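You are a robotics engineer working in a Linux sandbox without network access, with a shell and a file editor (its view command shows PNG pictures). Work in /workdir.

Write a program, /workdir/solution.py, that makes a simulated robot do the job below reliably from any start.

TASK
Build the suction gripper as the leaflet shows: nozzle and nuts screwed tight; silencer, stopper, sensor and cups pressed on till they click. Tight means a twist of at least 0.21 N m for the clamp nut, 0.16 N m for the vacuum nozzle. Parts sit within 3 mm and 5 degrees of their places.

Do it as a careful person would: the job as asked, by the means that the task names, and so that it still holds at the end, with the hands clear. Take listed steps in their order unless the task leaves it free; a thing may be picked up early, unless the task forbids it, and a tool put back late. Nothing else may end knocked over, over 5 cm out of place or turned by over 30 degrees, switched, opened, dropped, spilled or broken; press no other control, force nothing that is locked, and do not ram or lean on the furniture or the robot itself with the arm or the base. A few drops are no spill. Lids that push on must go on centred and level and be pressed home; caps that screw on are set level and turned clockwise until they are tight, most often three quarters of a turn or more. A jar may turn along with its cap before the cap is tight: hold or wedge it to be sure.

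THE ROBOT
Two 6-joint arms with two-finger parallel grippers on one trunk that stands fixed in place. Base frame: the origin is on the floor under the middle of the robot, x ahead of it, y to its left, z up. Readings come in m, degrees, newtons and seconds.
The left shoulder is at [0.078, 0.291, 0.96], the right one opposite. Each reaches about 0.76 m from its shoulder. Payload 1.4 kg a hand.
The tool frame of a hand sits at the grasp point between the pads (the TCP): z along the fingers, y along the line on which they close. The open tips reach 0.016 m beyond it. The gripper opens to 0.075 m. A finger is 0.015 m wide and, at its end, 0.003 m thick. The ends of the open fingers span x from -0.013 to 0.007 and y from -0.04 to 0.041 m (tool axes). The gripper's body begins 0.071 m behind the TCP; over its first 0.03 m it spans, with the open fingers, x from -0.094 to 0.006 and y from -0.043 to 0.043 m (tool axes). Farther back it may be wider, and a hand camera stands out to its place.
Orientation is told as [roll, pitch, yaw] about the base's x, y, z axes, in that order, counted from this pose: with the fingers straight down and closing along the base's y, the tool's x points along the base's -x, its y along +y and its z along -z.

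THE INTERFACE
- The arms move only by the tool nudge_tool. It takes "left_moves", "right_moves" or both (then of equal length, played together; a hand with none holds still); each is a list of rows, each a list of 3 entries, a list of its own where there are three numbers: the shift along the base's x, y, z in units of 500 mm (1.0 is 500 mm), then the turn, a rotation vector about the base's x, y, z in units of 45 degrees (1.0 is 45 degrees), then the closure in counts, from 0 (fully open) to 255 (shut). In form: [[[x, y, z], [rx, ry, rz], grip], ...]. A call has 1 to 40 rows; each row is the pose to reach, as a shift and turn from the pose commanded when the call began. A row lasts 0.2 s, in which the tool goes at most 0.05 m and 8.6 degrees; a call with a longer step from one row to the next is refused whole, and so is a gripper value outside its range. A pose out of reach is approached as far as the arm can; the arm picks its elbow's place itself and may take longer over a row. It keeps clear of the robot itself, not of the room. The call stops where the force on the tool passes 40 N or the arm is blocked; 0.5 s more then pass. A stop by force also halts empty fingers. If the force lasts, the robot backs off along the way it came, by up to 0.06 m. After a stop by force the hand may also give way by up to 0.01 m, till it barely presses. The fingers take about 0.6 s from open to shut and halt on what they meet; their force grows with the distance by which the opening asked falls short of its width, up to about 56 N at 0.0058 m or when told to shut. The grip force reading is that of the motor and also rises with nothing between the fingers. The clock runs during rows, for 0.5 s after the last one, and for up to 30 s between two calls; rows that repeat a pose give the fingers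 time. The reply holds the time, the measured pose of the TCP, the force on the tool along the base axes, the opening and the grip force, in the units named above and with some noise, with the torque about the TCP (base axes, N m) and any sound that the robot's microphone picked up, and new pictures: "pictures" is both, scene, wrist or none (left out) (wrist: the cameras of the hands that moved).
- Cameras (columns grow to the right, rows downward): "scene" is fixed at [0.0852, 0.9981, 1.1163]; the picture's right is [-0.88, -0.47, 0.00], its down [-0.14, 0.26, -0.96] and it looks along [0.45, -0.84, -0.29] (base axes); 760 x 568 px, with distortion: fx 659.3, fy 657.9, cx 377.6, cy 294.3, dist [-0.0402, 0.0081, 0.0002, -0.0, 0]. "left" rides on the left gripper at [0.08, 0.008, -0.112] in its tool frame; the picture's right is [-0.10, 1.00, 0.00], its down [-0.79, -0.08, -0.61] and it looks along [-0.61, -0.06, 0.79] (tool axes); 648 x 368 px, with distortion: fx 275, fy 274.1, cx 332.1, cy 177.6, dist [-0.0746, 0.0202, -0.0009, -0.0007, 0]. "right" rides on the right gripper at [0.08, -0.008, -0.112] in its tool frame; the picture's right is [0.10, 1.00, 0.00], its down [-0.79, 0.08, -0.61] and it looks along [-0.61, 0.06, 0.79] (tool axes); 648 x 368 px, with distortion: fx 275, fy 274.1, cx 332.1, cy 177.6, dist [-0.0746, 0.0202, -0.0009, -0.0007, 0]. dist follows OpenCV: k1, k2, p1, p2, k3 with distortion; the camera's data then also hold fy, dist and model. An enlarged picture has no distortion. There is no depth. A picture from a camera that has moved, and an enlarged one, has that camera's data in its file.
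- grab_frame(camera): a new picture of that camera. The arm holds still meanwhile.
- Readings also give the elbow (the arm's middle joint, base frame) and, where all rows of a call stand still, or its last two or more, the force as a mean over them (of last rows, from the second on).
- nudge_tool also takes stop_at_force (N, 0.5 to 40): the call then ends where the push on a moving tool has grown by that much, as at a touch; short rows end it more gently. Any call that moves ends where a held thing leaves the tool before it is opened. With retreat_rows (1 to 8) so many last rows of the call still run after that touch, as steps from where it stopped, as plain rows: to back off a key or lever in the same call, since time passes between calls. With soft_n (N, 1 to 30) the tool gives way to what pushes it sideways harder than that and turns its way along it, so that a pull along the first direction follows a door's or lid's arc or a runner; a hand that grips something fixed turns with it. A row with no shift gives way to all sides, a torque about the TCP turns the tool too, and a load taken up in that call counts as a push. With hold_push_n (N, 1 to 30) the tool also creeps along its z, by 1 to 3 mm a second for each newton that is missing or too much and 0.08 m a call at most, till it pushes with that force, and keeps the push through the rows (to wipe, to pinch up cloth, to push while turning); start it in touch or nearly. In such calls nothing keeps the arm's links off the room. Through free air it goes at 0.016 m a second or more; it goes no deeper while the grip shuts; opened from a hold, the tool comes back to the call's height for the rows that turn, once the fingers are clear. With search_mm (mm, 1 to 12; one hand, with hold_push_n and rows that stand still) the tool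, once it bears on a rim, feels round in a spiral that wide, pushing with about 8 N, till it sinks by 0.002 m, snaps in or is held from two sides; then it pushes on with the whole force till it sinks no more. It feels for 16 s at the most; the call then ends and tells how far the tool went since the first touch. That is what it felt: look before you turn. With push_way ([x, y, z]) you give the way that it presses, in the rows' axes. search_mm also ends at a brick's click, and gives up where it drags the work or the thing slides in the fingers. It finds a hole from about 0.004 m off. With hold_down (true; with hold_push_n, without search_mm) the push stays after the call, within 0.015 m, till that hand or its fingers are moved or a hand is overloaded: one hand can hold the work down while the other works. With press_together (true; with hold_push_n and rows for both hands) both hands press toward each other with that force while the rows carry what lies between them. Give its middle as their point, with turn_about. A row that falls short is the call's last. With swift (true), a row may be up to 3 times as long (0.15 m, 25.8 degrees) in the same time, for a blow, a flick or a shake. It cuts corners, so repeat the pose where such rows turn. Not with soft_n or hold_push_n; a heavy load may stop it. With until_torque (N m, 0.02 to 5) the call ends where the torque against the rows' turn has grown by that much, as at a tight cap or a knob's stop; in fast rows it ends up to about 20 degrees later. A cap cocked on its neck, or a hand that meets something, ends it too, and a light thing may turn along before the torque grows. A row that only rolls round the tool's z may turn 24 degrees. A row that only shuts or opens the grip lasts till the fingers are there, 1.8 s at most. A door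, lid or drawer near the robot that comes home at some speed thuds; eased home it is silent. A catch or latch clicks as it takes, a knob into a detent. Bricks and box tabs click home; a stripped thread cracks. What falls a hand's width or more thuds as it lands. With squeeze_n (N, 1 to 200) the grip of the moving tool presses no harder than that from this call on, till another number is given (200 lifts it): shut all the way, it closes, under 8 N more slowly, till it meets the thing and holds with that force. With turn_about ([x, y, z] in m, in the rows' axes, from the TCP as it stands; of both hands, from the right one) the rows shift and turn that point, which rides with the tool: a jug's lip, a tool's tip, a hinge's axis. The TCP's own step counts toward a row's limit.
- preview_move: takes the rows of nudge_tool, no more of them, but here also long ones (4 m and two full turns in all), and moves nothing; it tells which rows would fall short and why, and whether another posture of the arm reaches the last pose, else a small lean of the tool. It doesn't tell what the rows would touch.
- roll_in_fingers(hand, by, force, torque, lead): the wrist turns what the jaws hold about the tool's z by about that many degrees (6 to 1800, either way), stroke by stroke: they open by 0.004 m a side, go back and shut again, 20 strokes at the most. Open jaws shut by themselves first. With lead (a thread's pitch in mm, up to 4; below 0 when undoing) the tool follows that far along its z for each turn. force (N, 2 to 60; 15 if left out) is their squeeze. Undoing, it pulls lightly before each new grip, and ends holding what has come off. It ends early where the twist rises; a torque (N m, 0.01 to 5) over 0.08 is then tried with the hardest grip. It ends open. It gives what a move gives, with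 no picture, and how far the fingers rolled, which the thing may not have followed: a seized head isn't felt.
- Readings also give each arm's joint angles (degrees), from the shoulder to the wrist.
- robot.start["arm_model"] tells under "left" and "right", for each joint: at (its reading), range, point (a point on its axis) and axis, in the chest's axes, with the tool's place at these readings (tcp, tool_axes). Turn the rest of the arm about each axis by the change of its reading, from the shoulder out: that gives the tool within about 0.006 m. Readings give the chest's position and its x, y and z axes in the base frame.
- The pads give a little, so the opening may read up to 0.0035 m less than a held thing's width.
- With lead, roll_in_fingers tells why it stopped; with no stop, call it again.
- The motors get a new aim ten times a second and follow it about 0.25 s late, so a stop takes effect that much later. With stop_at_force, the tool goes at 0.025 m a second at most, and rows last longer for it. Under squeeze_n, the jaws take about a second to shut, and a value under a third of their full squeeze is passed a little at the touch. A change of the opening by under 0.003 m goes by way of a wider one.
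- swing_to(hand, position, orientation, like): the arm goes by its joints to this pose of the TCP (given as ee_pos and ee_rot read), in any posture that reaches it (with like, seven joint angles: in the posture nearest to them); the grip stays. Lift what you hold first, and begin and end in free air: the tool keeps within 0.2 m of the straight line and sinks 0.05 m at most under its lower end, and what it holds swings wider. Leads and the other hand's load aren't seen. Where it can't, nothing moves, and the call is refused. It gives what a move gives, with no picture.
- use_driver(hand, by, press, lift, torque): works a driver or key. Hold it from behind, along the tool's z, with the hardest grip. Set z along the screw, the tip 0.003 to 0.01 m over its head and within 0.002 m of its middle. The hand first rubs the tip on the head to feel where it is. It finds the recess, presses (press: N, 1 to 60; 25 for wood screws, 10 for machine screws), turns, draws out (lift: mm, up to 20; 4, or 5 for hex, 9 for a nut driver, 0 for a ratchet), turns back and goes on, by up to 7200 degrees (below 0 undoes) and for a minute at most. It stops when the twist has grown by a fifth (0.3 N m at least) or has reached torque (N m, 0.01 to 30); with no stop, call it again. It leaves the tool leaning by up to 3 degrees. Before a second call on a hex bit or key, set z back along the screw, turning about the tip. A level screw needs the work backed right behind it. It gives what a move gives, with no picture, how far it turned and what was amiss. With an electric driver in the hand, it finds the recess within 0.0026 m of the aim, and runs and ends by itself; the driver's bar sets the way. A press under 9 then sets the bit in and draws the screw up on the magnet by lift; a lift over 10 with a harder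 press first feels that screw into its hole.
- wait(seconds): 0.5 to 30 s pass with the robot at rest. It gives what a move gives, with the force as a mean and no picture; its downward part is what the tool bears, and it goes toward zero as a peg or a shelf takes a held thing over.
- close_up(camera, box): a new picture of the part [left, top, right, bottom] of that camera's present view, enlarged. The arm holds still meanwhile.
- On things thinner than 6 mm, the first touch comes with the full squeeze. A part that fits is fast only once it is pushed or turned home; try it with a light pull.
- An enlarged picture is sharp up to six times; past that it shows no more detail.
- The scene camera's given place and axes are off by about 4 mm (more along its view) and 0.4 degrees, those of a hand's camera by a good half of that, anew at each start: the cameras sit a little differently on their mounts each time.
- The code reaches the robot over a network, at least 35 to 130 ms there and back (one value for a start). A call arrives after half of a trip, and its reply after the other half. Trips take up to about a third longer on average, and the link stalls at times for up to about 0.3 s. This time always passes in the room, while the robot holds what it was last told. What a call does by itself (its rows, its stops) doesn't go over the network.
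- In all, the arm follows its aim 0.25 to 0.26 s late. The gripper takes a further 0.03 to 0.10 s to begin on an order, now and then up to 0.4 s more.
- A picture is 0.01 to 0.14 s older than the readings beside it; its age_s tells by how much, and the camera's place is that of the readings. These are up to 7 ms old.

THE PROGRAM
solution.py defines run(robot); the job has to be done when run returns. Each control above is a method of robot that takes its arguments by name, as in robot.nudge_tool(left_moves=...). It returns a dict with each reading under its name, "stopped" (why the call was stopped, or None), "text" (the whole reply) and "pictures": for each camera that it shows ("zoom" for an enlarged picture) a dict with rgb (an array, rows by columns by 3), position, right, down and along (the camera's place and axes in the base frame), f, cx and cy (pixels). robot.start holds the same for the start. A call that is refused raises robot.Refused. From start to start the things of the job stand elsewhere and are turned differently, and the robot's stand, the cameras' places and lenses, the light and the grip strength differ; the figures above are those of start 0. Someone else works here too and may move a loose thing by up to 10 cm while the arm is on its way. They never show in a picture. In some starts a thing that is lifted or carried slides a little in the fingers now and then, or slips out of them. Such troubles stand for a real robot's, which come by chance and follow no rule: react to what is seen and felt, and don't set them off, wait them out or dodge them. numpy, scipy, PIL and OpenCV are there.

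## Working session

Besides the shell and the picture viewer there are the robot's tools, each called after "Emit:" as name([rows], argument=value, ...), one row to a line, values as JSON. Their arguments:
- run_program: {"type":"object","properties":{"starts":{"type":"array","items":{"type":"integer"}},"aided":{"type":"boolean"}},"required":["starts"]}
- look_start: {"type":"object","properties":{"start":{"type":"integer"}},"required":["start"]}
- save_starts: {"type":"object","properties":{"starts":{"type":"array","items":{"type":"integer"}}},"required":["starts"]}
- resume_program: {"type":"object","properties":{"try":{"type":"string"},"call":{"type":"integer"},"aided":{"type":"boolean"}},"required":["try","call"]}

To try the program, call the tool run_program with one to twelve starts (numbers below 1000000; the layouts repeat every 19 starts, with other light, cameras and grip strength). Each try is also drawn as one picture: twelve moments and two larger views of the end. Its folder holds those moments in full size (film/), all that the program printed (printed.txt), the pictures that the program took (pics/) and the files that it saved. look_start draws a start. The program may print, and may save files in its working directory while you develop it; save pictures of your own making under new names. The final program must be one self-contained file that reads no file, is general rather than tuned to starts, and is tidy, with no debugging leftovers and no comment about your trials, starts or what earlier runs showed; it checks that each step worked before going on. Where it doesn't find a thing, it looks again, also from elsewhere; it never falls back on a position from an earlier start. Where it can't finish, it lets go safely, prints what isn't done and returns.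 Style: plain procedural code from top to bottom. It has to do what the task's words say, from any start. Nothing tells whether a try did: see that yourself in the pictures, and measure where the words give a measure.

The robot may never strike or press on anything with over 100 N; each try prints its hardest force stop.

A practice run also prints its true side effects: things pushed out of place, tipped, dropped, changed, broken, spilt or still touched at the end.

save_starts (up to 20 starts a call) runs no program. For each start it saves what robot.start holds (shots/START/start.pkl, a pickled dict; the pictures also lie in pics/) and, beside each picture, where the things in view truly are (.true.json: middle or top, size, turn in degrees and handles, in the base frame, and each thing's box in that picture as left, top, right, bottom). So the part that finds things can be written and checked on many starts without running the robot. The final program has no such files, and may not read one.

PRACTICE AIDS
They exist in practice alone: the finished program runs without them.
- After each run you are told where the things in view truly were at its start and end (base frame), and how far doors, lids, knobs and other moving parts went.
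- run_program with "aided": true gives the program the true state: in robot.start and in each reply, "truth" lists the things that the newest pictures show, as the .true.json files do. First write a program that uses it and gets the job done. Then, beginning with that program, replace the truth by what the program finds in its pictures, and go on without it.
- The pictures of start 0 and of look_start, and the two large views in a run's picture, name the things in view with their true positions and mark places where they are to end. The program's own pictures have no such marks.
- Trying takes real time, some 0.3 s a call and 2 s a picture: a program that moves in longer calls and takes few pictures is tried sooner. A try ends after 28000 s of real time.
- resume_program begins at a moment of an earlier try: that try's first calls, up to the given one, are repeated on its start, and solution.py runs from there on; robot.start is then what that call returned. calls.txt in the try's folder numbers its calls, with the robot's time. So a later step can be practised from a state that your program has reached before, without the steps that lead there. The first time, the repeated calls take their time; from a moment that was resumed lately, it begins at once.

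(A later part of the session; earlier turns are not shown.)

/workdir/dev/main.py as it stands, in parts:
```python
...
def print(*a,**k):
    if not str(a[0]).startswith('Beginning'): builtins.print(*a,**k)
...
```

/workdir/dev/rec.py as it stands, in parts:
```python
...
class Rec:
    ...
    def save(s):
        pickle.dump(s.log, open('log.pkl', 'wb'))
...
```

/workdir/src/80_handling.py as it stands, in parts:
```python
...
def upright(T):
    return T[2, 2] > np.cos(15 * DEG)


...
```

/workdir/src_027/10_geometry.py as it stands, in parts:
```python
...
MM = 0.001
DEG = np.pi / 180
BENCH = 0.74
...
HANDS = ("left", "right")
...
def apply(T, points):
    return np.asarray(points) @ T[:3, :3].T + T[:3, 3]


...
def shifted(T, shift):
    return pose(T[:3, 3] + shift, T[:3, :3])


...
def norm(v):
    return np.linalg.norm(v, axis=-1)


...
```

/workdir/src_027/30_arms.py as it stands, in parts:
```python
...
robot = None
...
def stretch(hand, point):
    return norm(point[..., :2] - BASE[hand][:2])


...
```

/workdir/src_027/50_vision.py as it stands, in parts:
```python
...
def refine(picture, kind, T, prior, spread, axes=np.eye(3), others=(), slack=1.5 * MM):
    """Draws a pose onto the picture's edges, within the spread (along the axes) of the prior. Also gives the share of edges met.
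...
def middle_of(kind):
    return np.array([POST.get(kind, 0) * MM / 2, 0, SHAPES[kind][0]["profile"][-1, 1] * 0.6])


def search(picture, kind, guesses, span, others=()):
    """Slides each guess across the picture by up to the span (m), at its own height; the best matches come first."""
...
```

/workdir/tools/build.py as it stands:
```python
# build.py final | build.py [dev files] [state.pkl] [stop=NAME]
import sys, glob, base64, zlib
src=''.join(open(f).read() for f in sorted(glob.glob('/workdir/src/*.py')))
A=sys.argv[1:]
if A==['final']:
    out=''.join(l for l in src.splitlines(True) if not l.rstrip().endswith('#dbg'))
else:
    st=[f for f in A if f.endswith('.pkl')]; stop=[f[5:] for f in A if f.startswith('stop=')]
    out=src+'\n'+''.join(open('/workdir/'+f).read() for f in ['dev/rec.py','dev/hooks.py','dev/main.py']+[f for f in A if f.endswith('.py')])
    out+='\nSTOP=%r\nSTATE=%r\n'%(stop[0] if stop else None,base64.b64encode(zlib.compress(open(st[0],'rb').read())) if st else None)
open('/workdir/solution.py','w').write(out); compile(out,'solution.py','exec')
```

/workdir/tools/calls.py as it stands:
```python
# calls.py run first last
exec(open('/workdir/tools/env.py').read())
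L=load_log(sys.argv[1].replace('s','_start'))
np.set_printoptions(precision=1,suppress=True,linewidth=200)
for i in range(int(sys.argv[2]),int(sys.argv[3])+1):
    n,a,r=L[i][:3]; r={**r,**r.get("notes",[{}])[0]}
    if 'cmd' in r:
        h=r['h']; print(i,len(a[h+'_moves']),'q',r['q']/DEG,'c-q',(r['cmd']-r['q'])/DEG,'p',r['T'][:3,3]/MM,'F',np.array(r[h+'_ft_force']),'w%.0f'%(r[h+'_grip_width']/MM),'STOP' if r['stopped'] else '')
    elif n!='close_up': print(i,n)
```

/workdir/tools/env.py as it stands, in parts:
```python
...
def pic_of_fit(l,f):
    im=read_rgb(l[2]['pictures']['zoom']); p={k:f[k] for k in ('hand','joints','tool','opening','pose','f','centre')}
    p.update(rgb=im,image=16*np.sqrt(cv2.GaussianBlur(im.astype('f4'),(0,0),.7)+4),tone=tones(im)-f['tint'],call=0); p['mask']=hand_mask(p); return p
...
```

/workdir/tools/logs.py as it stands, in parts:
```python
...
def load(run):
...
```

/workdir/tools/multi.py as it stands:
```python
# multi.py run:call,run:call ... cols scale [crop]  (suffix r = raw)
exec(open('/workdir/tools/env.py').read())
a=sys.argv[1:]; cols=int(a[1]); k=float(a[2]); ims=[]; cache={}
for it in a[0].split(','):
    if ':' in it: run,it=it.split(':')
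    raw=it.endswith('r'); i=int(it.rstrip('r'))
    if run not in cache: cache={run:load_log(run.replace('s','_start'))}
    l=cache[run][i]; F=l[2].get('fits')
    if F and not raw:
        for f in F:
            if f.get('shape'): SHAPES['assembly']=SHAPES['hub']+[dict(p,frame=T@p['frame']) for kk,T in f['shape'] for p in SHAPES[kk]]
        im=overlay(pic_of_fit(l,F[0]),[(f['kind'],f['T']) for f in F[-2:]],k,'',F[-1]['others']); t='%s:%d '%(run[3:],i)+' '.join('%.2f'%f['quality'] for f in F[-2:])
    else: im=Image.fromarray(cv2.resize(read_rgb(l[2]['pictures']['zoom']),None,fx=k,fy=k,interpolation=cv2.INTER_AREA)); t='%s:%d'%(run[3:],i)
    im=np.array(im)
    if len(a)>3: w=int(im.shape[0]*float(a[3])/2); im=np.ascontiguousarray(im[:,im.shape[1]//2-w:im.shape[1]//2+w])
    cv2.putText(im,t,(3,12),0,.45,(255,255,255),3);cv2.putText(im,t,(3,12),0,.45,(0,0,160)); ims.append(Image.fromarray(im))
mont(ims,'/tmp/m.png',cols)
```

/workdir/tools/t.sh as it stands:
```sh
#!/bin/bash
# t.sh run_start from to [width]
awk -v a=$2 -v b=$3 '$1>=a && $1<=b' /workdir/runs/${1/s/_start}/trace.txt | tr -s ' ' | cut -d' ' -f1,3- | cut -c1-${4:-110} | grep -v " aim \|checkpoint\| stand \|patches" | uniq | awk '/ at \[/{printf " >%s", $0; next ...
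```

```bash
cd /workdir && python3 tools/multi.py 027s73:210,212,221,221r,257,266 6 0.6 0.9; python3 tools/calls.py 027s73 209 217; cat src/50_vision.py
```

```text
209 9 q [11.6 69.3 38.1 39.1 -0.3 -1.4] c-q [ 0.   0.7 -1.1  1.2 -0.1 -0. ] p [ 654.4 -188.1  805.4] F [-0.1 -0.4 -0.2] w46 
211 12 q [11.6 76.8 31.7 40.9 -0.2 -1.4] c-q [ 0.1  0.3 -0.3 -0.  -0.3 -0.1] p [ 652.1 -188.3  763.4] F [-11.6  -2.7   0.8] w46 
213 4 q [11.5 77.3 32.  40.7 -0.1 -1.4] c-q [ 0.1 -0.1 -0.2 -0.1  0.2 -0. ] p [ 650.3 -189.4  756.7] F [-0.5  0.1  1.4] w46 
214 4 q [11.5 76.6 31.8 40.6 -0.1 -1.4] c-q [ 0.   0.6  0.  -0.1  0.4 -0. ] p [ 653.4 -188.9  764.5] F [-11.9  -2.6   1.1] w46 
215 4 q [11.6 77.2 32.1 40.6 -0.2 -1.4] c-q [ 0.  -0.1 -0.1 -0.2  0.2 -0. ] p [ 650.3 -188.8  757.2] F [-10.5  -2.4   0.1] w46 
216 2 q [11.6 77.1 31.4 40.9 -0.2 -1.4] c-q [ 0.   0.   0.6 -0.5  0.2  0. ] p [ 652.6 -188.1  761.8] F [-9.8 -2.5 -0.2] w26 
217 17 q [11.5 55.1 43.2 47.6 -0.2 -1.4] c-q [ 0.1 -0.4 -0.1 -0.2  0.  -0. ] p [ 627.  -193.8  904.7] F [ 0.7  0.5 -0.3] w26 


# ---------------------------------------------------------------- pictures

# Hue and its half range (degrees), and the least saturation, in the plane of log(red / green) and log(green / blue).
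HUES = {"red": (8, 21, 0.5), "orange": (44, 15, 0.68), "brass": (70, 11, 0.55), "yellow": (85, 9, 0.62),
        "green": (140, 35, 0.22), "blue": (-135, 40, 0.18)}
ROUGHNESS = {"nut": 0.3 * MM, "nozzle": 0.25 * MM, "long": 0.18 * MM, "short": 0.18 * MM}
FINGER_SHADOW = [(7.3, 0, 15), (7.3, 2.7, 15), (7.7, 7.3, -13), (7.7, 23.5, -50), (7, 30, -62), (-45, 30, -66), (-62, 0, -64),
                 (-37, 0, -28), (-18, 0, -1), (-3, 0, 15.5)]


def ramp(x, low, high):
    return np.clip((x - low) / (high - low), 0, 1)


def tones(rgb):
    light = np.log(cv2.GaussianBlur(rgb.astype(np.float32), (0, 0), 0.9) + 8)
    return np.dstack([light[..., 0] - light[..., 1], light[..., 1] - light[..., 2], light.max(2)])


def likeness(tone, colour):
    """How well tones (white-balanced, with the bench's brightness as zero) fit a colour, from 0 to 1."""
    a, b, value = tone[..., 0], tone[..., 1], tone[..., 2]
    strength = np.hypot(a, b)
    if colour in HUES:
        hue, spread, least = HUES[colour]
        return ramp(np.abs(wrapped(np.arctan2(b, a) - hue * DEG)) / DEG, spread + 4, spread - 4) * ramp(strength, 0.8 * least, 1.2 * least)
    if colour == "wood":
        return ramp(np.hypot((a - 0.18) / 0.075, (b - 0.29) / 0.15), 1.2, 0.8) * ramp(value, -1.3, -0.9)
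    if colour == "black":
        return ramp(strength, 0.36, 0.2) * ramp(value, -0.3, -0.6)
    if colour == "any":
        return np.ones_like(a)
    return ramp(strength, 0.31, 0.17) * ramp(value + 0.7 * (colour == "steel"), -1.0, -0.5)


def balance_white(hand):
    """The gripper's body, always in view, is neutral grey."""
    tone = tones(robot.start["pictures"][hand]["rgb"])
    tint = np.median(tone[325:345, 250:450], axis=(0, 1))
    wood = likeness((tone - tint) * [1, 1, 0], "wood") > 0.9
    arms[hand]["tint"] = np.array([tint[0], tint[1], np.median(tone[wood, 2]) if wood.any() else 5], np.float32)


def project(picture, points):
    x = apply(inverse(picture["pose"]), points)
    return x[..., :2] / np.maximum(x[..., 2:], 0.005) * picture["f"] + picture["centre"]


def in_frame(picture, uv, border=3):
    return ((uv > border) & (uv < np.array(picture["image"].shape[1::-1]) - 1 - border)).all(-1)


def sample(image, uv):
    return cv2.remap(image, uv.astype(np.float32), None, cv2.INTER_LINEAR, borderMode=cv2.BORDER_REPLICATE)


def hand_mask(picture):
    """Where the hand's own fingers (1) and body (2) stand in its picture."""
    mask = np.zeros(picture["image"].shape[:2], np.uint8)
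    opening = picture["opening"]
    areas = [(1, [finger_point(*p, side, opening) for p in FINGER_SHADOW]) for side in (-1, 1)]
    wide = max(0.06, opening / 2 + 0.031)
    areas.append((2, [[0.006, -wide, -0.062], [0.006, wide, -0.062], [0.006, wide, -0.13], [0.006, -wide, -0.13]]))
    for label, corners in areas:
        uv = project(picture, apply(picture["tool"], corners)).astype(np.int32)
        cv2.fillPoly(mask, [uv], label)
        cv2.polylines(mask, [uv], True, label, int(4 + picture["f"] / 60))
    return mask


def develop(hand, shot, q, opening):
    tool = tool_pose(hand, q)
    calibration = arms[hand]["calibration"]
    picture = dict(hand=hand, joints=q, tool=tool, opening=opening, pose=tool @ camera_seat(hand, calibration),
                   f=shot["f"] * (1 + calibration[15]), centre=np.array([shot["cx"], shot["cy"]]),
                   image=16 * np.sqrt(cv2.GaussianBlur(shot["rgb"].astype(np.float32), (0, 0), 0.7) + 4),
                   tone=tones(shot["rgb"]) - arms[hand]["tint"])
    picture["mask"] = hand_mask(picture)
    picture["rgb"] = shot["rgb"]; picture["call"] = len(robot.log) - 1  #dbg
    return picture


def snap(hand, target=None, size=None):
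    """A picture from a hand's camera: all of its view, or as much as shows that size round the target."""
    lens, arm = robot.start["pictures"][hand], arms[hand]
    whole = np.array(lens["rgb"].shape[1::-1], float)
    middle, half = whole / 2, whole / 2
    if target is not None:
        x = apply(inverse(tool_pose(hand) @ camera_seat(hand, arm["calibration"])), target)
        x[2] = max(x[2], 0.02)
        slope = x[:2] / x[2]
        half = whole / 2 * np.clip(size * lens["f"] * norm(x) / x[2] ** 2 / whole[1], 1 / 6, 1)
        distortion = np.polyval([lens["dist"][1], lens["dist"][0], 1], min(slope @ slope, 2))
        middle = np.clip(slope * distortion * lens["f"] + [lens["cx"], lens["cy"]], half, whole - half)
    reply = robot.close_up(camera=hand, box=np.rint(np.r_[middle - half, middle + half]).astype(int).tolist())
    return develop(hand, reply["pictures"]["zoom"], arm["joints"], arm["opening"])


# ---------------------------------------------------------------- fitting shapes to pictures

def fingertip_outline(opening):
    rows = []
    for side in (-1, 1):
        for a, b, out, count in (((7.3, 2.9, 12.5), (7.8, 7.0, -11.5), (0, side, 0), 24), ((7.3, 0.3, 15.1), (7.3, 1.9, 15.3), (1, 0, 1), 12)):
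            a, b = finger_point(*a, side, opening), finger_point(*b, side, opening)
            rows += [[a + (b - a) * s, unit(b - a), out] for s in np.linspace(0, 1, count)]
    return np.array(rows), np.array(["black"] * len(rows))


def visible_edges(picture, kind, T, others=()):
    """A part's edge points that the picture should show: place on the part, pixel, outward normal and colour."""
    eye = picture["pose"][:3, 3]
    rows, colours = fingertip_outline(picture["opening"]) if kind == "fingers" else outline(kind, apply(inverse(T), eye))
    points = apply(T, rows[:, 0])
    uv = project(picture, points)
    keep = in_frame(picture, uv)
    if kind != "fingers":
        label = picture["mask"][uv[keep, 1].astype(int), uv[keep, 0].astype(int)]
        between = np.abs(apply(inverse(picture["tool"]), points[keep])[:, 1]) < picture["opening"] / 2 - 0.5 * MM
        keep[keep] = (label == 0) | ((label == 1) & between & (picture["opening"] > 0.012))
        keep[keep] = ~hidden(points[keep], eye, [(kind, T), *others])
    along, out = (project(picture, points + 1e-4 * rows[:, k] @ T[:3, :3].T) - uv for k in (1, 2))
    normals = unit(along)[:, ::-1] * [1, -1]
    normals *= np.where((out * normals).sum(1) < 0, -1, 1)[:, None]
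    return rows[keep, 0], uv[keep], normals[keep], colours[keep]


def nearest_edges(picture, uv, normals, colours, reach):
    """For each edge point the offset along its normal to the likeliest edge in the picture, and how much to trust it."""
    step = max(0.5, reach / 16)
    offsets = np.arange(-reach - 4 * step - 2, reach + 2.01 * step, step)
    line = uv[:, None] + normals[:, None] * offsets[:, None]
    aside = (normals[:, ::-1] * [1.5, -1.5])[:, None]
    values = sum(sample(picture["image"], line + k * aside) for k in (-1, 0, 1)) / 3
    slope = np.pad(norm(values[:, 2:] - values[:, :-2]) / (2 * step), ((0, 0), (1, 1)), mode="edge")
    tone = sample(picture["tone"], line - 2.5 * normals[:, None])
    fits = np.zeros(slope.shape)
    for colour in set(colours):
        fits[colours == colour] = likeness(tone[colours == colour], colour)
    peak = (slope >= np.roll(slope, 1, 1)) & (slope > np.roll(slope, -1, 1)) & (np.abs(offsets) <= reach)
    score = peak * slope / (slope + 8) * (0.35 + fits) * np.exp(-(offsets / reach) ** 2)
    i, j = np.arange(len(uv)), np.clip(score.argmax(1), 1, len(offsets) - 2)
    a, b, c = slope[i, j - 1], slope[i, j], slope[i, j + 1]
    offset = offsets[j] + step / 2 * np.clip((c - a) / (2 * b - a - c + 1e-6), -1, 1)
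    return offset, peak[i, j] * ramp(b, 2, 6) * (0.4 + 0.6 * fits[i, j])


def pixel_size(picture, T):
    return max(apply(inverse(picture["pose"]), T[:3, 3])[2], 0.02) / picture["f"]


def refine(picture, kind, T, prior, spread, axes=np.eye(3), others=(), slack=1.5 * MM):
    """Draws a pose onto the picture's edges, within the spread (along the axes) of the prior. Also gives the share of edges met.
    Blur may make the whole outline swell a little, which must not be taken for nearness."""
    basis, pixel = np.kron(np.eye(2), axes), pixel_size(picture, T)
    stiffness, swell = np.diag(np.full(7, (pixel / (0.15 * MM)) ** 2)), 0.0
    stiffness[:6, :6] = basis @ np.diag(np.asarray(spread) ** -2.0) @ basis.T
    rough = max(0.55, ROUGHNESS.get(kind, 0.1 * MM) / pixel)
    for reach in np.geomspace(np.clip(slack / pixel, 6, 24), 2.5, 6):
        points, uv, normals, colours = visible_edges(picture, kind, T, others)
        if len(uv) < 25:
            return T, 0.0
        offset, trust = nearest_edges(picture, uv, normals, colours, reach + rough)
        goal = uv + normals * offset[:, None]
        scale = max(rough, reach / 4)
        for _ in range(3):
            world = apply(T, points)
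            miss = ((goal - project(picture, world)) * normals).sum(1) - swell
            x = apply(inverse(picture["pose"]), world)
            pull = np.c_[normals, -(normals * x[:, :2]).sum(1) / x[:, 2]] * picture["f"] / x[:, 2:] @ picture["pose"][:3, :3].T
            J = np.c_[pull, np.cross(world - T[:3, 3], pull), np.ones(len(uv))]
            weight = trust / (1 + (miss / (2 * scale)) ** 2) ** 2 / (2 * scale) ** 2
            weight *= np.where(np.abs(points[:, 2]) < 0.1 * MM, 0.3, 1) * min(1, 100 / len(uv))
            step = np.linalg.solve(J.T * weight @ J + stiffness, J.T @ (weight * miss) + stiffness @ np.r_[difference(prior, T), -swell])
            T, swell = nudged(T, step[:6]), swell + step[6]
    return T, (trust * ramp(np.abs(miss), 2.5 * rough, 1.5 * rough)).sum() / (len(uv) + 5)


def middle_of(kind):
    return np.array([POST.get(kind, 0) * MM / 2, 0, SHAPES[kind][0]["profile"][-1, 1] * 0.6])


def search(picture, kind, guesses, span, others=()):
    """Slides each guess across the picture by up to the span (m), at its own height; the best matches come first."""
    shrink = int(np.clip(round((2.0 if kind == "assembly" else 0.9) * MM / pixel_size(picture, guesses[0])), 1, 6))
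    image, tone = (cv2.resize(picture[key], None, fx=1 / shrink, fy=1 / shrink, interpolation=cv2.INTER_AREA) for key in ("image", "tone"))
    gx, gy = cv2.Sobel(image, -1, 1, 0) / 8, cv2.Sobel(image, -1, 0, 1) / 8
    xx, xy, yy = (gx * gx).sum(2), (gx * gy).sum(2), (gy * gy).sum(2)
    m = int(min(span / pixel_size(picture, guesses[0]) / shrink, 70)) + 1
    maps, fits, found = {}, {}, []
    for T in guesses:
        _, uv, normals, colours = visible_edges(picture, kind, T, others)
        every = len(uv) // 250 + 1
        cells = np.rint((uv + 0.5) / shrink - 0.5).astype(int)
        headings = np.rint(np.arctan2(normals[:, 1], normals[:, 0]) * 10 / np.pi).astype(int) % 20
        total = np.zeros((2 * m + 1, 2 * m + 1), np.float32)
        for (x, y), heading, colour in zip(cells[::every], headings[::every], colours[::every]):
            if (heading, colour) not in maps:
                c, s = np.cos(heading * np.pi / 10), np.sin(heading * np.pi / 10)
                if colour not in fits:
                    fits[colour] = likeness(tone, colour).astype(np.float32)
                within = cv2.warpAffine(fits[colour], np.array([[1, 0, 1.5 * c], [0, 1, 1.5 * s]]), tone.shape[1::-1])
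                edge = ((c * c * xx + 2 * c * s * xy + s * s * yy) / (xx + yy + 10)) ** 2
                maps[heading, colour] = np.pad((edge * (0.3 + 0.7 * within)).astype(np.float32), (m, m + 2))
            total += maps[heading, colour][y:y + 2 * m + 1, x:x + 2 * m + 1]
        y, x = np.unravel_index(total.argmax(), total.shape)
        middle = T[:3, 3] if kind == "fingers" else apply(T, middle_of(kind))
        moved = on_ray(picture, project(picture, middle) + np.array([x - m, y - m]) * shrink, middle, span)
        found.append((total.max() / (len(cells[::every]) + 15), shifted(T, moved - middle)))
    return [T for _, T in sorted(found, key=lambda item: -item[0])]


def on_ray(picture, uv, near, span):
    """The likeliest point on the ray through a pixel, for a thing at about the height of a given point and within a span of it."""
    ray = picture["pose"][:3, :3] @ np.r_[(uv - picture["centre"]) / picture["f"], 1]
    eye, weighed = picture["pose"][:3, 3], ray / np.array([span, span, 2.5 * MM]) ** 2
    return eye + ray * (weighed @ (near - eye)) / (weighed @ ray)


def right_way_round(picture, kind, T):
    """An arm's two ends have the same outline, so its brass post has to tell them apart."""
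    def brass(T):
        uv = project(picture, apply(T, np.array([[[POST[kind], y, z] for y in (-3, 0, 3) for z in range(18, 31, 3)]]) * MM))
        return (likeness(sample(picture["tone"], uv), "brass") * in_frame(picture, uv)).mean()

    turned = T @ flat_pose(POST[kind] * MM, 0, 0, np.pi)
    return turned if brass(turned) > brass(T) + 0.3 else T


def swivelled(kind, T, yaws):
    """A part's pose turned about the upright through its middle by each of these angles (degrees)."""
    middle = pose(middle_of(kind))
    return [nudged(T @ middle, np.r_[0, 0, 0, UP * yaw * DEG]) @ inverse(middle) for yaw in yaws]


def locate(picture, kind, guesses, span, height=2 * MM, tilt=1 * DEG, others=(), tries=2):
    """The pose, near one of the guesses, of a part that rests at about their height and tilt, and how well it fits."""
    spread = [0.02, 0.02, height, tilt, tilt, 10 * DEG]
    starts = search(picture, kind, guesses, span, others)[:tries] + guesses[:1]
    starts = [right_way_round(picture, kind, T) if kind in POST else T for T in starts]
    if len(guesses) > 1 and span > 0.012:
        starts += search(picture, kind, [G for T in starts[:2] for G in swivelled(kind, T, (-5, -2.5, 2.5, 5))], 0.008, others)[:2]
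    fitted = [refine(picture, kind, T, T, spread, others=others, slack=2.5 * MM) for T in starts]
    show(picture, kind, *max(fitted, key=lambda item: item[1]), others)  #dbg
    return max(fitted, key=lambda item: item[1])
```

View /tmp/m.png

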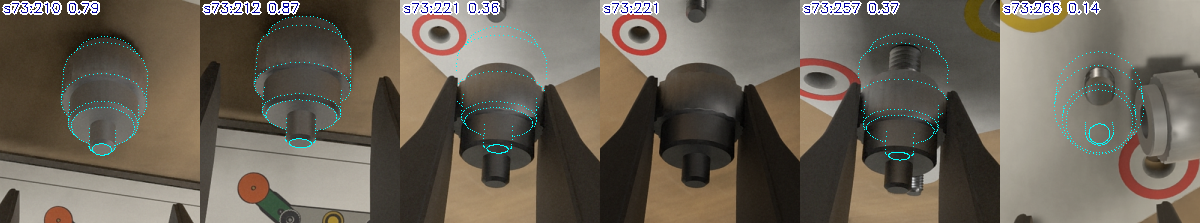

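```bash
cd /workdir && tools/t.sh 027s66 1237 1347 | cut -c1-330; python3 - <<'E'
import glob,re,collections,numpy as np
Q=collections.defaultdict(list)
for f in glob.glob('runs/027_*/trace.txt'):
    k=None
    for l in open(f):
        m=re.search(r's pick (\w+)',l)
        if m: k=m[1]
        m=re.search(r'in hand ([\d.]+)',l)
        if m and not('73' in f and k=='nozzle'): Q[k].append((float(m[1]),f[14:17].strip('/')+':'+l.split()[0]))
for k,v in Q.items():
    v.sort(); print(k,len(v),v[len(v)//10][0],v[len(v)//2][0],' '.join('%.2f@%s'%x for x in v[:5]))
E
```

```text
1237 TROUBLE the silencer lies differently than planned
1240 pick silencer [ 0.28 -0.09 0.74] {'left', 0, 0} 0.6
1243 seen silencer 0.71 [-3.45 1.05 0.3 -0.1 -0.0 0.5]
1245 seen silencer 0.39 [-0.84 -1.57 0.2 0.0 -0.0 3.9]
1259 width 17.7 [ 1.94 -1.53 2.43 -0.0 0.4 0.1]
1261 seen assembly 0.86 [ 0.77 0.13 0.1 -0.0 -0.0 -0.1]
1262 in hand 0.50 [ 0.5 -0.39 -1.49 -0.3 0.2 0. ]
1265 in hand 0.52 [ 0.67 0.13 -1.0 -0.1 -0.1 0. ]
1272 from [0. 0. 0.] (2.58 -0.52 11.44) (-1.7 -0.0 1.9) (-0.9 -0.3 2.8) (-0.9 -0.6 2.3) (-0.5 -0.6 2.5) (-0.6 -0.7 2.1)
1278 press 4 [-0.42 0.19 2.12 -0.0 0.0 0.6]
1279 press 8 [-0.67 0.26 1.64 0.0 0.1 0.5]
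1280 press 11 [-0.59 0.08 0.98 0. 0.1 0.5]
1281 press 14 [-0.74 -0.15 0.44 -0.0 0.1 0.5]
1282 press 18 [-0.71 -0.12 -0.35 0.0 0.2 0.4]
1283 press 22 [-0.61 -0.59 -0.96 0.0 0.1 0.4]
1284 press 26 [-0.72 -0.58 -1.66 -0.0 0.2 0.4]
1285 TROUBLE the silencer did not click
1290 in hand 0.69 [ 0.4 0.1 -0.84 0.21 -0.7 0.0]
1297 seen silencer 0.69 [ 0.45 -3.83 -0.1 -0.1 -0.0 0.2 ]
1298 pick silencer [ 0.28 -0.1 0.74] {'left', 0, 0} 0.6
1301 seen silencer 0.72 [ 0. 0.18 -0.01 -0.1 -0.0 0.5]
1303 seen silencer 0.23 [ 0.66 -1.24 0.3 -0. -0.1 -1.5 ]
1305 seen silencer 0.80 [ 1.39 1.36 -0.0 -0.0 -0.0 1.1]
1323 width 17.7 [ 1.44 -2.58 2.82 0.2 0.4 0.1]
1325 seen assembly 0.86 [ 0.18 -0.16 -0.2 -0.0 -0.0 -0.0]
1326 in hand 0.51 [-2.46 -0.62 -1.3 0.0 -1.6 0.0]
1329 in hand 0.42 [ 0.99 -0.24 -0.8 0.5 0.7 0.0]
1336 from [0. 0. 0.] (1.53 -0.2 10.08) (-2.28 0.0 1.5) (-1.2 0.7 2.4) (-1.2 0.5 1.9)
1340 press 4 [-1.16 0.72 1.89 0.4 0.4 0.7 ]
1341 press 8 [-1.2 0.31 1.13 0.44 0.4 0.6]
1342 press 11 [-1.26 0.58 0.52 0.4 0.5 0.5]
1343 press 14 [-1.14 0.72 0. 0.43 0.5 0.5 ]
1344 press 18 [-1.28 -0.37 -0.67 0.3 0.5 0.3]
1345 press 22 [-1.34 0.3 -1.56 0.34 0.4 0.4]
1346 press 26 [-1.4 -0.06 -2.17 0.32 0.5 0.3]
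1347 TROUBLE the silencer did not click
long 80 0.68 0.76 0.63@74:321 0.64@61:172 0.66@107:214 0.66@107:502 0.66@61:434
silencer 74 0.41 0.55 0.27@66:1885 0.30@66:1645 0.31@66:1931 0.36@66:2036 0.40@66:1582
nozzle 42 0.74 0.83 0.61@66:178 0.62@66:197 0.69@107:314 0.74@64:220 0.74@66:200
short 54 0.66 0.72 0.62@73:126 0.63@66:457 0.64@66:136 0.65@64:558 0.66@107:774
nut 153 0.86 0.9 0.77@107:161 0.80@66:712 0.80@73:176 0.81@66:698 0.82@107:128
stopper 35 0.69 0.75 0.62@61:1375 0.68@108:1482 0.68@64:1390 0.69@67:1357 0.69@68:1429
sensor 25 0.54 0.8 0.45@74:1362 0.54@64:1432 0.54@68:1678 0.57@68:1656 0.61@108:1519
cup 103 0.78 0.85 0.72@64:1493 0.73@74:1436 0.76@67:1560 0.76@74:371 0.77@65:1422
```

```bash
cd /workdir && python3 tools/multi.py 027s66:1245,1265,1265r,1290,1329,1329r 6 0.6 0.9; grep -n " aim" runs/027_start66/trace.txt | awk '$1 ~ /:12[67]/' | cut -c1-90; python3 tools/calls.py 027s66 1244 1259 | cut -c1-120; tools/t.sh 027s68 1425 1452 | cut -c1-330;  tools/t.sh 027s68 1625 1650 | cut -c1-330; cat tools/clicks.py
```

```text
447:1266 2603s   aim 0.83 [-1.69 -0.91 -0.02 -0.    0.01  0.05]
448:1271 2610s   aim 0.81 [ 1.08  1.24  0.   -0.01 -0.01  0.07]
1244 10 q [-62.5  58.9  59.   59.1   1.4  -4.2] c-q [-0.1 -0.1 -0.5  0.2  0.1  0.3] p [279.  -89.2 793. ] F [-1.8  4.3  
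1246 9 q [-62.6  62.   59.5  55.6   1.4  -4. ] c-q [-0.2 -0.4  0.3 -0.4  0.1  0.3] p [279.2 -91.1 765.3] F [ 1.4 -1.9  0
1247 4 q [-62.6  61.9  59.4  55.8   1.4  -4.1] c-q [-0.2 -0.1 -0.1 -0.1 -0.2  0.3] p [279.7 -91.2 766.4] F [-1.3  2.6 -0
1248 4 q [-62.7  62.   59.4  55.4   1.4  -3.8] c-q [-0.1 -0.2 -0.1  0.2 -0.1  0.1] p [279.5 -92.7 765.6] F [ 1.2 -1.   2
1249 4 q [-62.6  62.   59.4  55.4   1.4  -3.8] c-q [-0.1 -0.2 -0.1  0.2 -0.3  0.2] p [280.  -92.5 765.7] F [ 3.4 -5.5  0
1250 4 q [-62.5  62.   59.5  55.3   1.4  -3.8] c-q [-0.3 -0.2 -0.2  0.3 -0.   0.2] p [280.6 -92.  765.3] F [ 2.8 -3.1  0
1251 4 q [-62.6  62.   59.5  55.4   1.3  -3.8] c-q [-0.1 -0.  -0.2  0.2 -0.1  0.2] p [279.7 -92.2 765.5] F [ 0.5 -2.2  0
1252 4 q [-62.6  61.9  59.6  55.4   1.3  -3.8] c-q [-0.1 -0.1 -0.1  0.2 -0.   0.2] p [279.4 -92.5 765.7] F [ 4.2 -8.   1
1253 4 q [-62.7  61.9  59.6  55.3   1.4  -4. ] c-q [-0.  -0.2 -0.1  0.2 -0.1  0.3] p [279.1 -92.7 765.4] F [-0.4  1.3  0
1254 4 q [-62.6  62.1  59.2  55.7   1.3  -4. ] c-q [-0.1 -0.3  0.1 -0.1 -0.1  0.2] p [279.5 -92.  765.5] F [-0.5  0.2 -1
1255 4 q [-62.6  62.1  59.2  55.7   1.3  -4. ] c-q [-0.2 -0.2 -0.1  0.  -0.1  0.2] p [279.7 -91.7 765.6] F [ 2.1 -2.1  0
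1256 6 q [-62.6  62.1  59.   55.8   1.3  -4. ] c-q [-0.1 -0.2  0.2 -0.1 -0.1  0.2] p [280.1 -92.7 766.6] F [-3.4  5.1 -0
1257 6 q [-62.8  62.2  59.   55.8   1.7  -4. ] c-q [-0.  -0.2 -0.   0.1 -0.4  0.2] p [279.8 -92.5 765.7] F [-2.4  4.9 -0
1258 6 q [-62.6  62.6  58.3  56.4   1.1  -4. ] c-q [-0.1 -0.6  0.6 -0.5  0.2  0.2] p [278.9 -92.8 765.3] F [-2.2  4.3 -0
1259 2 q [-62.6  62.6  58.3  56.3   1.1  -4. ] c-q [-0.2 -0.6  0.7 -0.4  0.2  0.2] p [279.8 -93.2 765.4] F [ 1.5 -2.6 -0

1425 seen assembly 0.84 [ 0.62 1.01 0.0 -0.0 0.1 0.2]
1426 in hand 0.76 [-0.48 -0.23 -0.3 -0.0 -0.2 -0. ]
1429 in hand 0.69 [ 0.32 0.03 -0.2 -0.0 0.3 0. ]
1442 from [0. 0. 0.] (2.37 -0.85 14.) (-1.2 -0.35 2.5) (0.3 -0.5 -0.5)
1445 press 4 [ 0.13 -0.46 -0.99 -0.2 -0.0 -0.0]
1446 press 8 [ 0.12 -0.44 -1.29 -0.2 -0.0 -0.1]
1447 press 11 [ 0.05 -0.54 -1.73 -0.2 -0.0 -0.1]
1448 press 14 [-0.21 -0.94 -2.48 -0.1 0.0 -0.2 ]
1449 press 18 [-0.47 -0.86 -3.11 -0.1 0.0 -0.2 ]
1450 press 22 [-0.72 -0.85 -3.59 -0.2 0.0 -0.2]
1451 press 26 [-0.73 -0.56 -4.02 -0.2 0.0 -0.1]
1452 TROUBLE the stopper did not click

1627 in hand 0.69 [ 0.27 -0.03 -0.4 0.1 -0.0 0. ]
1631 from [0. 0. 0.] (1.83 -0.53 12.79) (-0.3 -0.3 6.8) (0.7 -0.5 -0.3)
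1634 press 4 [ 0.26 -0.34 -0.78 0.0 -0.3 -0.0]
1635 heard snap
1635 press 8 [ 0.55 -0.52 -2.19 0.0 -0.4 -0.0]
1641 seen assembly 0.83 [ 0.13 -0.95 0.2 -0.0 0.0 -0.1]
1642 inspect stopper 0.85 [ 0.36 0.31 0.1 -0.0 0.0 0. ]
1643 bring sensor to [ 0.38 -0.01] yaw -20 tilt 90 cost 6.9
1643 pick sensor [ 0.45 -0.11 0.75] {'right', 0, 0.0} 0.6
1647 seen sensor 0.64 [-0.91 1.32 0.4 -0.0 0.5 0.0]
1649 seen sensor 0.61 [-1.08 0.04 0.3 -0.0 0.3 -0.1]
import sys,glob,re,numpy as np,collections
D=collections.defaultdict(list)
for run in sorted(glob.glob('/workdir/runs/%s_*'%sys.argv[1])):
    want=False
    for l in open(run+'/trace.txt'):
        m=re.search(r'pick (\w+).*lean.: (\S+),',l)
        if m: kind,lean=m[1],m[2]; dz=0
        m=re.search(r'in hand (\S+) \[(.*)\]',l)
        if m: dz+=float(m[2].split()[2]); q=m[1]
        if 'heard snap' in l: want=True
        m=re.search(r'(?:press \d+|at) \[(.*)\]',l)
        if m and want: want=False; D[kind].append('%s/%s:%s,%.0f>%.1f'%(run[-2:],lean,q[1:],dz,float(m[1].split()[2])))
for k in sys.argv[2].split(','): print(k,' '.join(D[k]))
```

View /tmp/m.png

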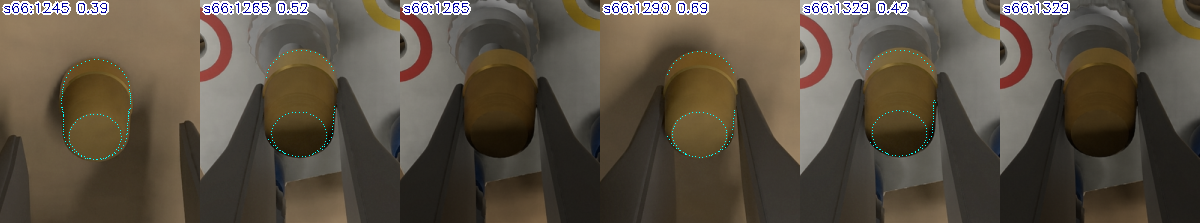

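```bash
cd /workdir && sed -n '1278,1290p' runs/027_start66/calls.txt | cut -c1-150; cat > solution.py <<'E'
import numpy as np
from PIL import Image
def run(robot):
    for cam in ('left','right','scene'):
        r=robot.grab_frame(camera=cam)
        for t in r.get('truth',{}).get('things',[]) if isinstance(r.get('truth'),dict) else r.get('truth',[]):
            if t['name'] in ('silencer','vacuum nozzle','blanking stopper','hub plate'):
                print(cam,{k:t[k] for k in t if k in('name','centre','tilt','foot_top_z','size','yaw')})
                if t['name'] in('silencer','blanking stopper'):
                    b=np.array(t['box']); c=(b[:2]+b[2:])//2; h=max(b[2:]-b[:2])
                    try: Image.fromarray(robot.close_up(camera=cam,box=np.r_[c-h,c+h].clip(0).tolist())['pictures']['zoom']['rgb']).save('z_%s_%s.png'%(cam,t['name'][:3]))
                    except Exception as e: print(e)
E
```

```text
1278 2631.3 s nudge_tool
1279 2632.6 s nudge_tool
1280 2633.8 s nudge_tool
1281 2635.1 s nudge_tool
1282 2636.3 s nudge_tool
1283 2637.6 s nudge_tool
1284 2638.8 s nudge_tool
1285 2640.1 s nudge_tool
1286 2641.1 s nudge_tool
1287 2643.3 s nudge_tool
1288 2645.2 s nudge_tool
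1289 2649.7 s nudge_tool
1290 2649.8 s close_up
```

Emit:
resume_program(try="027_start66", call=1281, aided=true)

```text
start 66: the program crashed; ended at 2635 s after 1 calls; force stops 0; side effects: grip silencer is still touched; picture: runs/028_start66/film.png
truly, at the start (base frame, m): hub plate middle [0.445, 0.245, 0.759], turned 175.0 degrees; long arm middle [0.671, 0.542, 0.76], turned 89.0 degrees; long arm middle [0.292, 0.416, 0.76], turned 26.0 degrees; short arm middle [0.423, 0.501, 0.76], turned -148.0 degrees; short arm middle [0.577, 0.398, 0.76], turned -77.0 degrees; clamp nut middle [0.546, 0.5, 0.747], turned 173.0 degrees; suction cup middle [0.616, -0.214, 0.753], turned -1.0 degrees; clamp nut middle [0.451, 0.379, 0.747], turned 12.0 degrees; suction cup middle [0.436, 0.001, 0.753], turned -23.0 degrees; clamp nut middle [0.574, 0.051, 0.747], turned -30.0 degrees; suction cup middle [0.41, 0.118, 0.753], turned -99.0 degrees; clamp nut middle [0.504, 0.046, 0.747], turned 96.0 degrees; suction cup middle [0.423, -0.155, 0.753], turned -73.0 degrees; vacuum nozzle middle [0.633, 0.119, 0.757], turned -92.0 degrees; silencer middle [0.695, -0.133, 0.752], turned 92.0 degrees; sheet sensor middle [0.349, 0.097, 0.769], turned -33.0 degrees
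truly, at the end (base frame, m): hub plate middle [0.447, 0.246, 0.759], turned 174.0 degrees; long arm middle [0.543, 0.298, 0.772], turned 29.0 degrees; long arm middle [0.531, 0.177, 0.772], turned -40.0 degrees; short arm middle [0.362, 0.308, 0.772], turned 139.0 degrees; short arm middle [0.351, 0.203, 0.772], turned -151.0 degrees; clamp nut middle [0.502, 0.275, 0.773], turned -137.0 degrees; suction cup middle [0.616, -0.214, 0.753], turned -1.0 degrees; clamp nut middle [0.495, 0.207, 0.773], turned -28.0 degrees; suction cup middle [0.436, 0.001, 0.753], turned -23.0 degrees; clamp nut middle [0.38, 0.219, 0.773], turned -47.0 degrees; suction cup middle [0.41, 0.118, 0.753], turned -99.0 degrees; clamp nut middle [0.386, 0.286, 0.773], turned 150.0 degrees; suction cup middle [0.423, -0.155, 0.753], turned -73.0 degrees; vacuum nozzle middle [0.441, 0.247, 0.769], turned -79.0 degrees; silencer middle [0.437, 0.248, 0.798], turned -168.0 degrees; sheet sensor middle [0.349, 0.097, 0.769], turned -33.0 degrees
left {'name': 'hub plate', 'centre': [0.447, 0.246, 0.759], 'size': [0.218, 0.157, 0.038], 'yaw': 174.0, 'tilt': 0, 'foot_top_z': [0.74, 0.778]}
left {'name': 'vacuum nozzle', 'centre': [0.441, 0.247, 0.769], 'size': [0.028, 0.028, 0.034], 'yaw': -79.0, 'tilt': 0, 'foot_top_z': [0.752, 0.786]}
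left {'name': 'silencer', 'centre': [0.437, 0.248, 0.798], 'size': [0.019, 0.019, 0.025], 'yaw': -168.0, 'tilt': 1, 'foot_top_z': [0.786, 0.811]}
Traceback (most recent call last):
  File "solution.py", line 10, in run
    b=np.array(t['box']); c=(b[:2]+b[2:])//2; h=max(b[2:]-b[:2])
               ~^^^^^^^
KeyError: 'box'
```

```bash
cd /workdir && python3 tools/build.py; grep -h "pick stopper" runs/027_start68/trace.txt | cut -c1-100; cat src/60_calibration.py; cat > tools/zerr.py <<'E'
exec(open('/workdir/tools/env.py').read())
for run in sys.argv[1:]:
    L=load_log(run); R=[]
    for i,l in enumerate(L):
        F=l[2].get('fits')
        if not F: continue
        f=max(F,key=lambda f:f['quality']); T=f['T']
        if f['kind'] not in('long','short','cup','nozzle','silencer','stopper') or f['quality']<.38 or not upright(T) or abs(T[2,3]-BENCH)>.008: continue
        if norm(apply(T,middle_of(f['kind']))-f['pose'][:3,3])>.23: continue
        p=pic_of_fit(l,f); s=apply(T,middle_of(f['kind']))-p['pose'][:3,3]; s/=s[2]
        fits=[refine(p,f['kind'],shifted(T,s*d*MM),shifted(T,s*d*MM),[.02,.02,.02,1.5*DEG,1.5*DEG,5*DEG],others=f['others'],slack=1.5*MM) for d in(0,-7,7)]
        G,q=max(fits,key=lambda x:x[1]); R.append((f['hand'],i,f['kind'],f['joints'][0]/DEG,stretch(f['hand'],T[:3,3]),(G[2,3]-BENCH)/MM,q,f['quality'],T[:2,3]))
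    pickle.dump(R,open('/tmp/z_%s.pkl'%run,'wb'))
    for h in HANDS:
        A=[r for r in R if r[0]==h and r[6]>.6]; out=[]
        for b in range(-70,70,15):
            z=[r[5] for r in A if b<=r[3]<b+15]
            if z: out.append('%d:%.1f(%d)'%(b+7,np.median(z),len(z)))
        print(run[-3:],h,' '.join(out))
E
python3 tools/zerr.py 027_start66 027_start65 027_start107 & python3 tools/zerr.py 027_start68 027_start61 027_start74; wait
```

```text
131 317s pick stopper [0.48 0.09 0.74] {'hand': 'left', 'lean': 0, 'rank': 0} 0.7
1413 2813s pick stopper [0.38 0.02 0.74] {'hand': 'left', 'lean': 0, 'rank': 0} 0.6
1465 2895s pick stopper [0.38 0.02 0.74] {'hand': 'left', 'lean': 0, 'rank': 0} 0.6
1513 2968s pick stopper [0.38 0.01 0.74] {'hand': 'left', 'lean': 0, 'rank': 0} 0.6
1562 3044s pick stopper [0.38 0.01 0.74] {'hand': 'left', 'lean': 0, 'rank': 0} 0.6
1614 3125s pick stopper [0.38 0.01 0.74] {'hand': 'left', 'lean': 0, 'rank': 0} 0.6


# ---------------------------------------------------------------- calibrating the arms on the hub plate

# Distance (m), lean and roll (degrees) of the views.
POSTURES = [(0.3, 15, 0), (0.24, 0, 50), (0.22, 15, 90), (0.22, 0, 0), (0.24, 0, -50), (0.22, 15, -90), (0.3, 40, 0), (0.36, 25, 0)]


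def as_seen(picture, T):
    """A pose in the camera's frame, at the lens's nominal focal length."""
    seen = inverse(picture["pose"]) @ T
    seen[2, 3] /= 1 + arms[picture["hand"]]["calibration"][15]
    return seen


def sight_fingers(hand):
    """Where the camera sees its own fingertips tells how it sits on the hand."""
    T = tool_pose(hand)
    picture = snap(hand, T[:3, 3], 0.063)
    along = picture["pose"][:3, 2]
    guesses = search(picture, "fingers", [shifted(T, along * step * MM) for step in (-9, -6, -3, 0, 3, 6, 9)], 0.01)
    spread = [0.01] * 3 + [0.3 * DEG] * 3
    found, quality = max((refine(picture, "fingers", G, G, spread) for G in guesses[:3]), key=lambda item: item[1])
    show(picture, "fingers", found, quality)  #dbg
    if quality > 0.5:
        sightings.append(dict(hand=hand, seen=as_seen(picture, found), stand=None))
        calibrate()


def sighting_error(sighting, calibration, stand):
    hand, seen = sighting["hand"], sighting["seen"].copy()
    seen[2, 3] *= 1 + calibration[15]
    in_tool = camera_seat(hand, calibration) @ seen
    if stand is None:
        return in_tool[:3, 3] / (0.3 * MM)
    T = chain(hand, sighting["joints"] + bend(sighting["joints"], calibration))[0] @ in_tool
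    return difference(T, flat_pose(stand[0], stand[1], BENCH, stand[2])) / np.repeat([0.6 * MM, 0.2 * DEG], 3)


def calibrate():
    """Fits both arms' calibrations, and each place where the hub has stood, to all sightings so far."""
    size, stands = len(CALIBRATION_SPREAD), bench["stands"]
    x = np.concatenate([arms[hand]["calibration"] for hand in HANDS] + stands)
    prior = np.r_[np.tile(CALIBRATION_SPREAD, 2) ** -2, np.zeros(3 * len(stands))]
    for tolerance in (100, 20, 6, 4):
        A, b = np.diag(prior + 1e-3), -prior * x
        for sighting in sightings:
            slots = HANDS.index(sighting["hand"]) * size + np.arange(size)
            if sighting["stand"] is not None:
                slots = np.r_[slots, 2 * size + 3 * sighting["stand"] + np.arange(3)]
            errors = np.array([sighting_error(sighting, v[:size], v[size:] if len(v) > size else None)
                               for v in x[slots] + 1e-5 * np.eye(len(slots) + 1, len(slots), -1)])
            J, weight = (errors[1:] - errors[0]) / 1e-5, 1 / (1 + (norm(errors[0]) / tolerance) ** 2) ** 2
            A[np.ix_(slots, slots)] += weight * J @ J.T
            b[slots] -= weight * J @ errors[0]
            sighting["miss"] = norm(errors[0])
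        x += np.linalg.solve(A, b)
    for k, hand in enumerate(HANDS):
        arms[hand]["calibration"] = x[k * size:(k + 1) * size]
    stands[:] = x[2 * size:].reshape(-1, 3)


def measure_hub(hand, T, rough):
    """A picture, the hub's pose by that picture alone, and the fit; rough as long as the arm is not yet calibrated."""
    picture = snap(hand, T[:3, 3], 0.24 if rough else 0.2)
    guesses = [T @ flat_pose(0, 0, z, yaw * DEG) for z in (-0.02, 0, 0.02) for yaw in (-8, 0, 8) if rough or z == yaw == 0]
    T, _ = locate(picture, "assembly", guesses, 0.06 if rough else 0.025, height=0.03, tilt=6 * DEG)
    T, quality = refine(picture, "assembly", T, T, [0.03] * 3 + [0.1] * 3)
    show(picture, "assembly", T, quality)  #dbg
    return picture, T, quality


def sight_hub(hand, rough):
    hub = parts[0]
    picture, T, quality = measure_hub(hand, hub["pose"], rough)
    if quality > 0.62:
        sightings.append(dict(hand=hand, joints=picture["joints"], seen=as_seen(picture, T), stand=len(bench["stands"]) - 1))
        calibrate()
        x, y, yaw = bench["stands"][-1]
        hub["pose"] = flat_pose(x, y, BENCH, yaw)


def good_sightings(hand):
    return sum(sighting["hand"] == hand and sighting["stand"] is not None and sighting["miss"] < 7 for sighting in sightings)


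def study_hub(hand):
    """Looks at the hub from several postures."""
    park(OTHER[hand])
    for distance, lean, roll in POSTURES:
        rough = good_sightings(hand) < 3
        safe = SAFE + 0.02 * rough
        travel(hand, viewpoint(hand, parts[0]["pose"][:3, 3], distance, lean, roll, safe), safe)
        if not any(sighting["hand"] == hand and sighting["stand"] is None for sighting in sightings):
            set_grip(hand, 0.075)
            sight_fingers(hand)
        sight_hub(hand, rough)
    log("studied", hand, good_sightings(hand), np.array([s["miss"] for s in sightings if s["hand"] == hand]))  #dbg
    robot.cal()  #dbg
    if good_sightings(hand) < 6:
        parts[0]["state"] = "lost"
        raise Trouble("the %s arm's views of the hub do not agree" % hand)
t68 left -48:2.1(21) -33:1.6(9) -18:0.1(3) -3:0.4(1) 12:0.8(4) 42:2.2(1)
t68 right -18:-2.4(3) -3:-2.5(8) 12:-1.3(3) 27:-0.9(2) 42:0.7(1) 57:2.7(1)
t61 left -63:-1.0(2) -48:-0.1(6) -33:-0.1(10) 12:-0.4(6) 27:1.3(1) 42:1.0(2)
t61 right -3:-3.3(8) 12:-4.0(5) 27:-3.4(3) 42:0.3(2) 57:3.1(1)
t74 left -48:0.6(2) -18:-0.7(6) -3:-1.0(7) 12:0.8(2) 27:0.6(1)
t74 right -18:-0.5(3) -3:-3.1(3) 12:-0.9(13) 27:-0.0(3)
t66 left -63:8.6(50) -48:6.4(3) -18:4.7(4) 12:1.3(3) 27:-0.4(7) 42:1.5(4) 57:3.1(1) 72:0.5(1)
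t66 right -3:-4.1(1) 12:-6.3(4) 27:-2.5(1) 42:-1.4(1)
t65 left -63:1.5(4) -33:-2.4(3) -18:-1.0(2) -3:-0.4(1) 12:-0.5(5) 27:-0.5(2)
t65 right -18:-2.1(2) -3:-3.3(2) 12:-2.0(5) 27:-0.7(5) 42:-0.2(2) 57:0.4(2)
107 left -63:4.1(3) -48:3.3(8) -33:0.5(3) -18:2.0(3) -3:1.2(7) 27:1.2(8) 57:2.0(2)
107 right -18:0.1(1) -3:-1.9(8) 12:-2.3(3) 27:1.1(1) 42:0.6(1) 57:0.5(1)
```

```bash
cd /workdir && python3 - <<'E'
import pickle,numpy as np,itertools
for run in ('027_start66','027_start68'):
  R=pickle.load(open('/tmp/z_%s.pkl'%run,'rb'))
  for key,g in itertools.groupby([r for r in R if r[6]>.55 and (run[-1]=='6' or r[2] in('stopper','silencer'))],key=lambda r:(r[0][0],r[2],round(r[3]/12),round(r[4]/.07))):
    g=list(g); print(run[-2:],g[0][1],key[0],key[1],'q0 %.0f r %.2f'%(g[0][3],g[0][4]),' '.join('%.1f'%r[5] for r in g[:9]),'| q',' '.join('%.0f/%.0f'%(100*r[6],100*r[7]) for r in g[:3]))
E
grep -h "studied\|cal" runs/027_start66/trace.txt | cut -c1-220;  grep "seen assembly" runs/027_start66/trace.txt | awk 'NR%25==1' | cut -c1-90
```

```text
66 95 r cup q0 22 r 0.38 -2.5 | q 95/95
66 97 r cup q0 9 r 0.55 -5.2 | q 86/83
66 111 r stopper q0 -6 r 0.34 -4.1 | q 95/95
66 128 l short q0 7 r 0.52 -0.5 1.5 1.3 | q 72/72 68/66 72/69
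66 143 l short q0 42 r 0.41 1.9 | q 73/70
66 148 l nozzle q0 -18 r 0.59 4.8 | q 75/70
66 166 l nozzle q0 -22 r 0.53 4.6 4.9 4.5 | q 75/75 74/65 83/79
66 185 l nozzle q0 -50 r 0.34 5.5 7.0 6.4 | q 73/70 80/72 84/76
66 327 l long q0 28 r 0.20 2.0 | q 77/74
66 360 l long q0 27 r 0.63 0.4 -0.8 -0.5 | q 85/84 86/87 87/86
66 376 l long q0 65 r 0.36 0.5 | q 87/83
66 381 l long q0 52 r 0.36 3.1 | q 75/69
66 413 l short q0 30 r 0.44 -0.4 -0.6 1.9 1.9 | q 84/82 81/81 70/67
66 468 l short q0 48 r 0.40 1.1 -0.1 | q 86/83 82/78
66 1210 r silencer q0 15 r 0.64 -6.5 -6.1 -7.8 | q 82/78 85/80 65/54
66 1227 r silencer q0 38 r 0.31 -1.4 | q 87/86
66 1232 l silencer q0 -62 r 0.45 7.3 8.9 8.3 8.4 8.9 8.2 8.5 9.2 8.8 | q 78/64 87/77 87/71
66 1425 l silencer q0 -63 r 0.46 8.4 8.6 8.1 8.1 8.4 8.5 7.9 8.2 8.9 | q 87/72 86/73 79/74
66 2068 l silencer q0 -67 r 0.48 8.8 | q 88/75
66 2072 l silencer q0 -66 r 0.48 9.1 7.8 9.1 | q 86/65 81/79 83/66
68 93 l stopper q0 -28 r 0.47 -0.1 | q 79/80
68 96 r silencer q0 32 r 0.49 -0.5 | q 87/87
68 134 l stopper q0 -26 r 0.47 0.4 1.3 1.6 | q 85/84 84/83 87/86
68 149 l stopper q0 -42 r 0.43 2.1 | q 75/76
68 1384 l silencer q0 -42 r 0.56 1.9 1.5 1.7 | q 87/82 80/75 74/75
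68 1416 l stopper q0 -43 r 0.43 1.8 3.0 2.1 1.6 2.9 2.6 1.8 3.0 2.1 | q 81/80 81/78 83/82
36 67s studied left 8 [0.35 1.72 1.64 1.18 1.65 0.64 0.76 1.51 2.86]
54 115s studied right 8 [0.33 2.22 1.42 1.87 3.28 1.16 2.2  3.14 3.37]
196 444s   seen assembly 0.90 [-0.18 -1.17  0.43 -0.04  0.   -0.19]
561 1135s   seen assembly 0.69 [ 0.12 -0.23  0.29 -0.01 -0.14 -0.01]
819 1715s   seen assembly 0.86 [ 0.04  0.18 -0.05 -0.    0.02 -0.01]
1134 2352s   seen assembly 0.72 [ 0.23  0.4  -0.3  -0.03  0.09  0.05]
```

```bash
cd /workdir && cat > dev/peek.txt <<'E'
def run(robot):
    for cam in ('left','right'):
        r=robot.grab_frame(camera=cam)
        for t in r.get('truth',{}).get('things',[]) if isinstance(r.get('truth'),dict) else r.get('truth',[]):
            if t['name'] in ('blanking stopper','vacuum nozzle','hub plate'):
                print(cam,{k:t[k] for k in t if k in('name','centre','tilt','foot_top_z','yaw')})
E
cp dev/peek.txt solution.py
sed -i "s/not in('long','short','cup','nozzle','silencer','stopper')/not in('long','short','cup','nozzle','silencer','stopper','nut','sensor')/; s/>.23: continue/>.3: continue/; s/f\['quality'\],T\[:2,3\]))/f['quality'],f['tool'][:3,3],norm(apply(T,middle_of(f['kind']))-f['pose'][:3,3])))/" tools/zerr.py
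(nohup python3 tools/zerr.py $(cd runs; ls -d 027_*) > /tmp/zerr.txt 2>&1 &)
```

```text
(no output)
```

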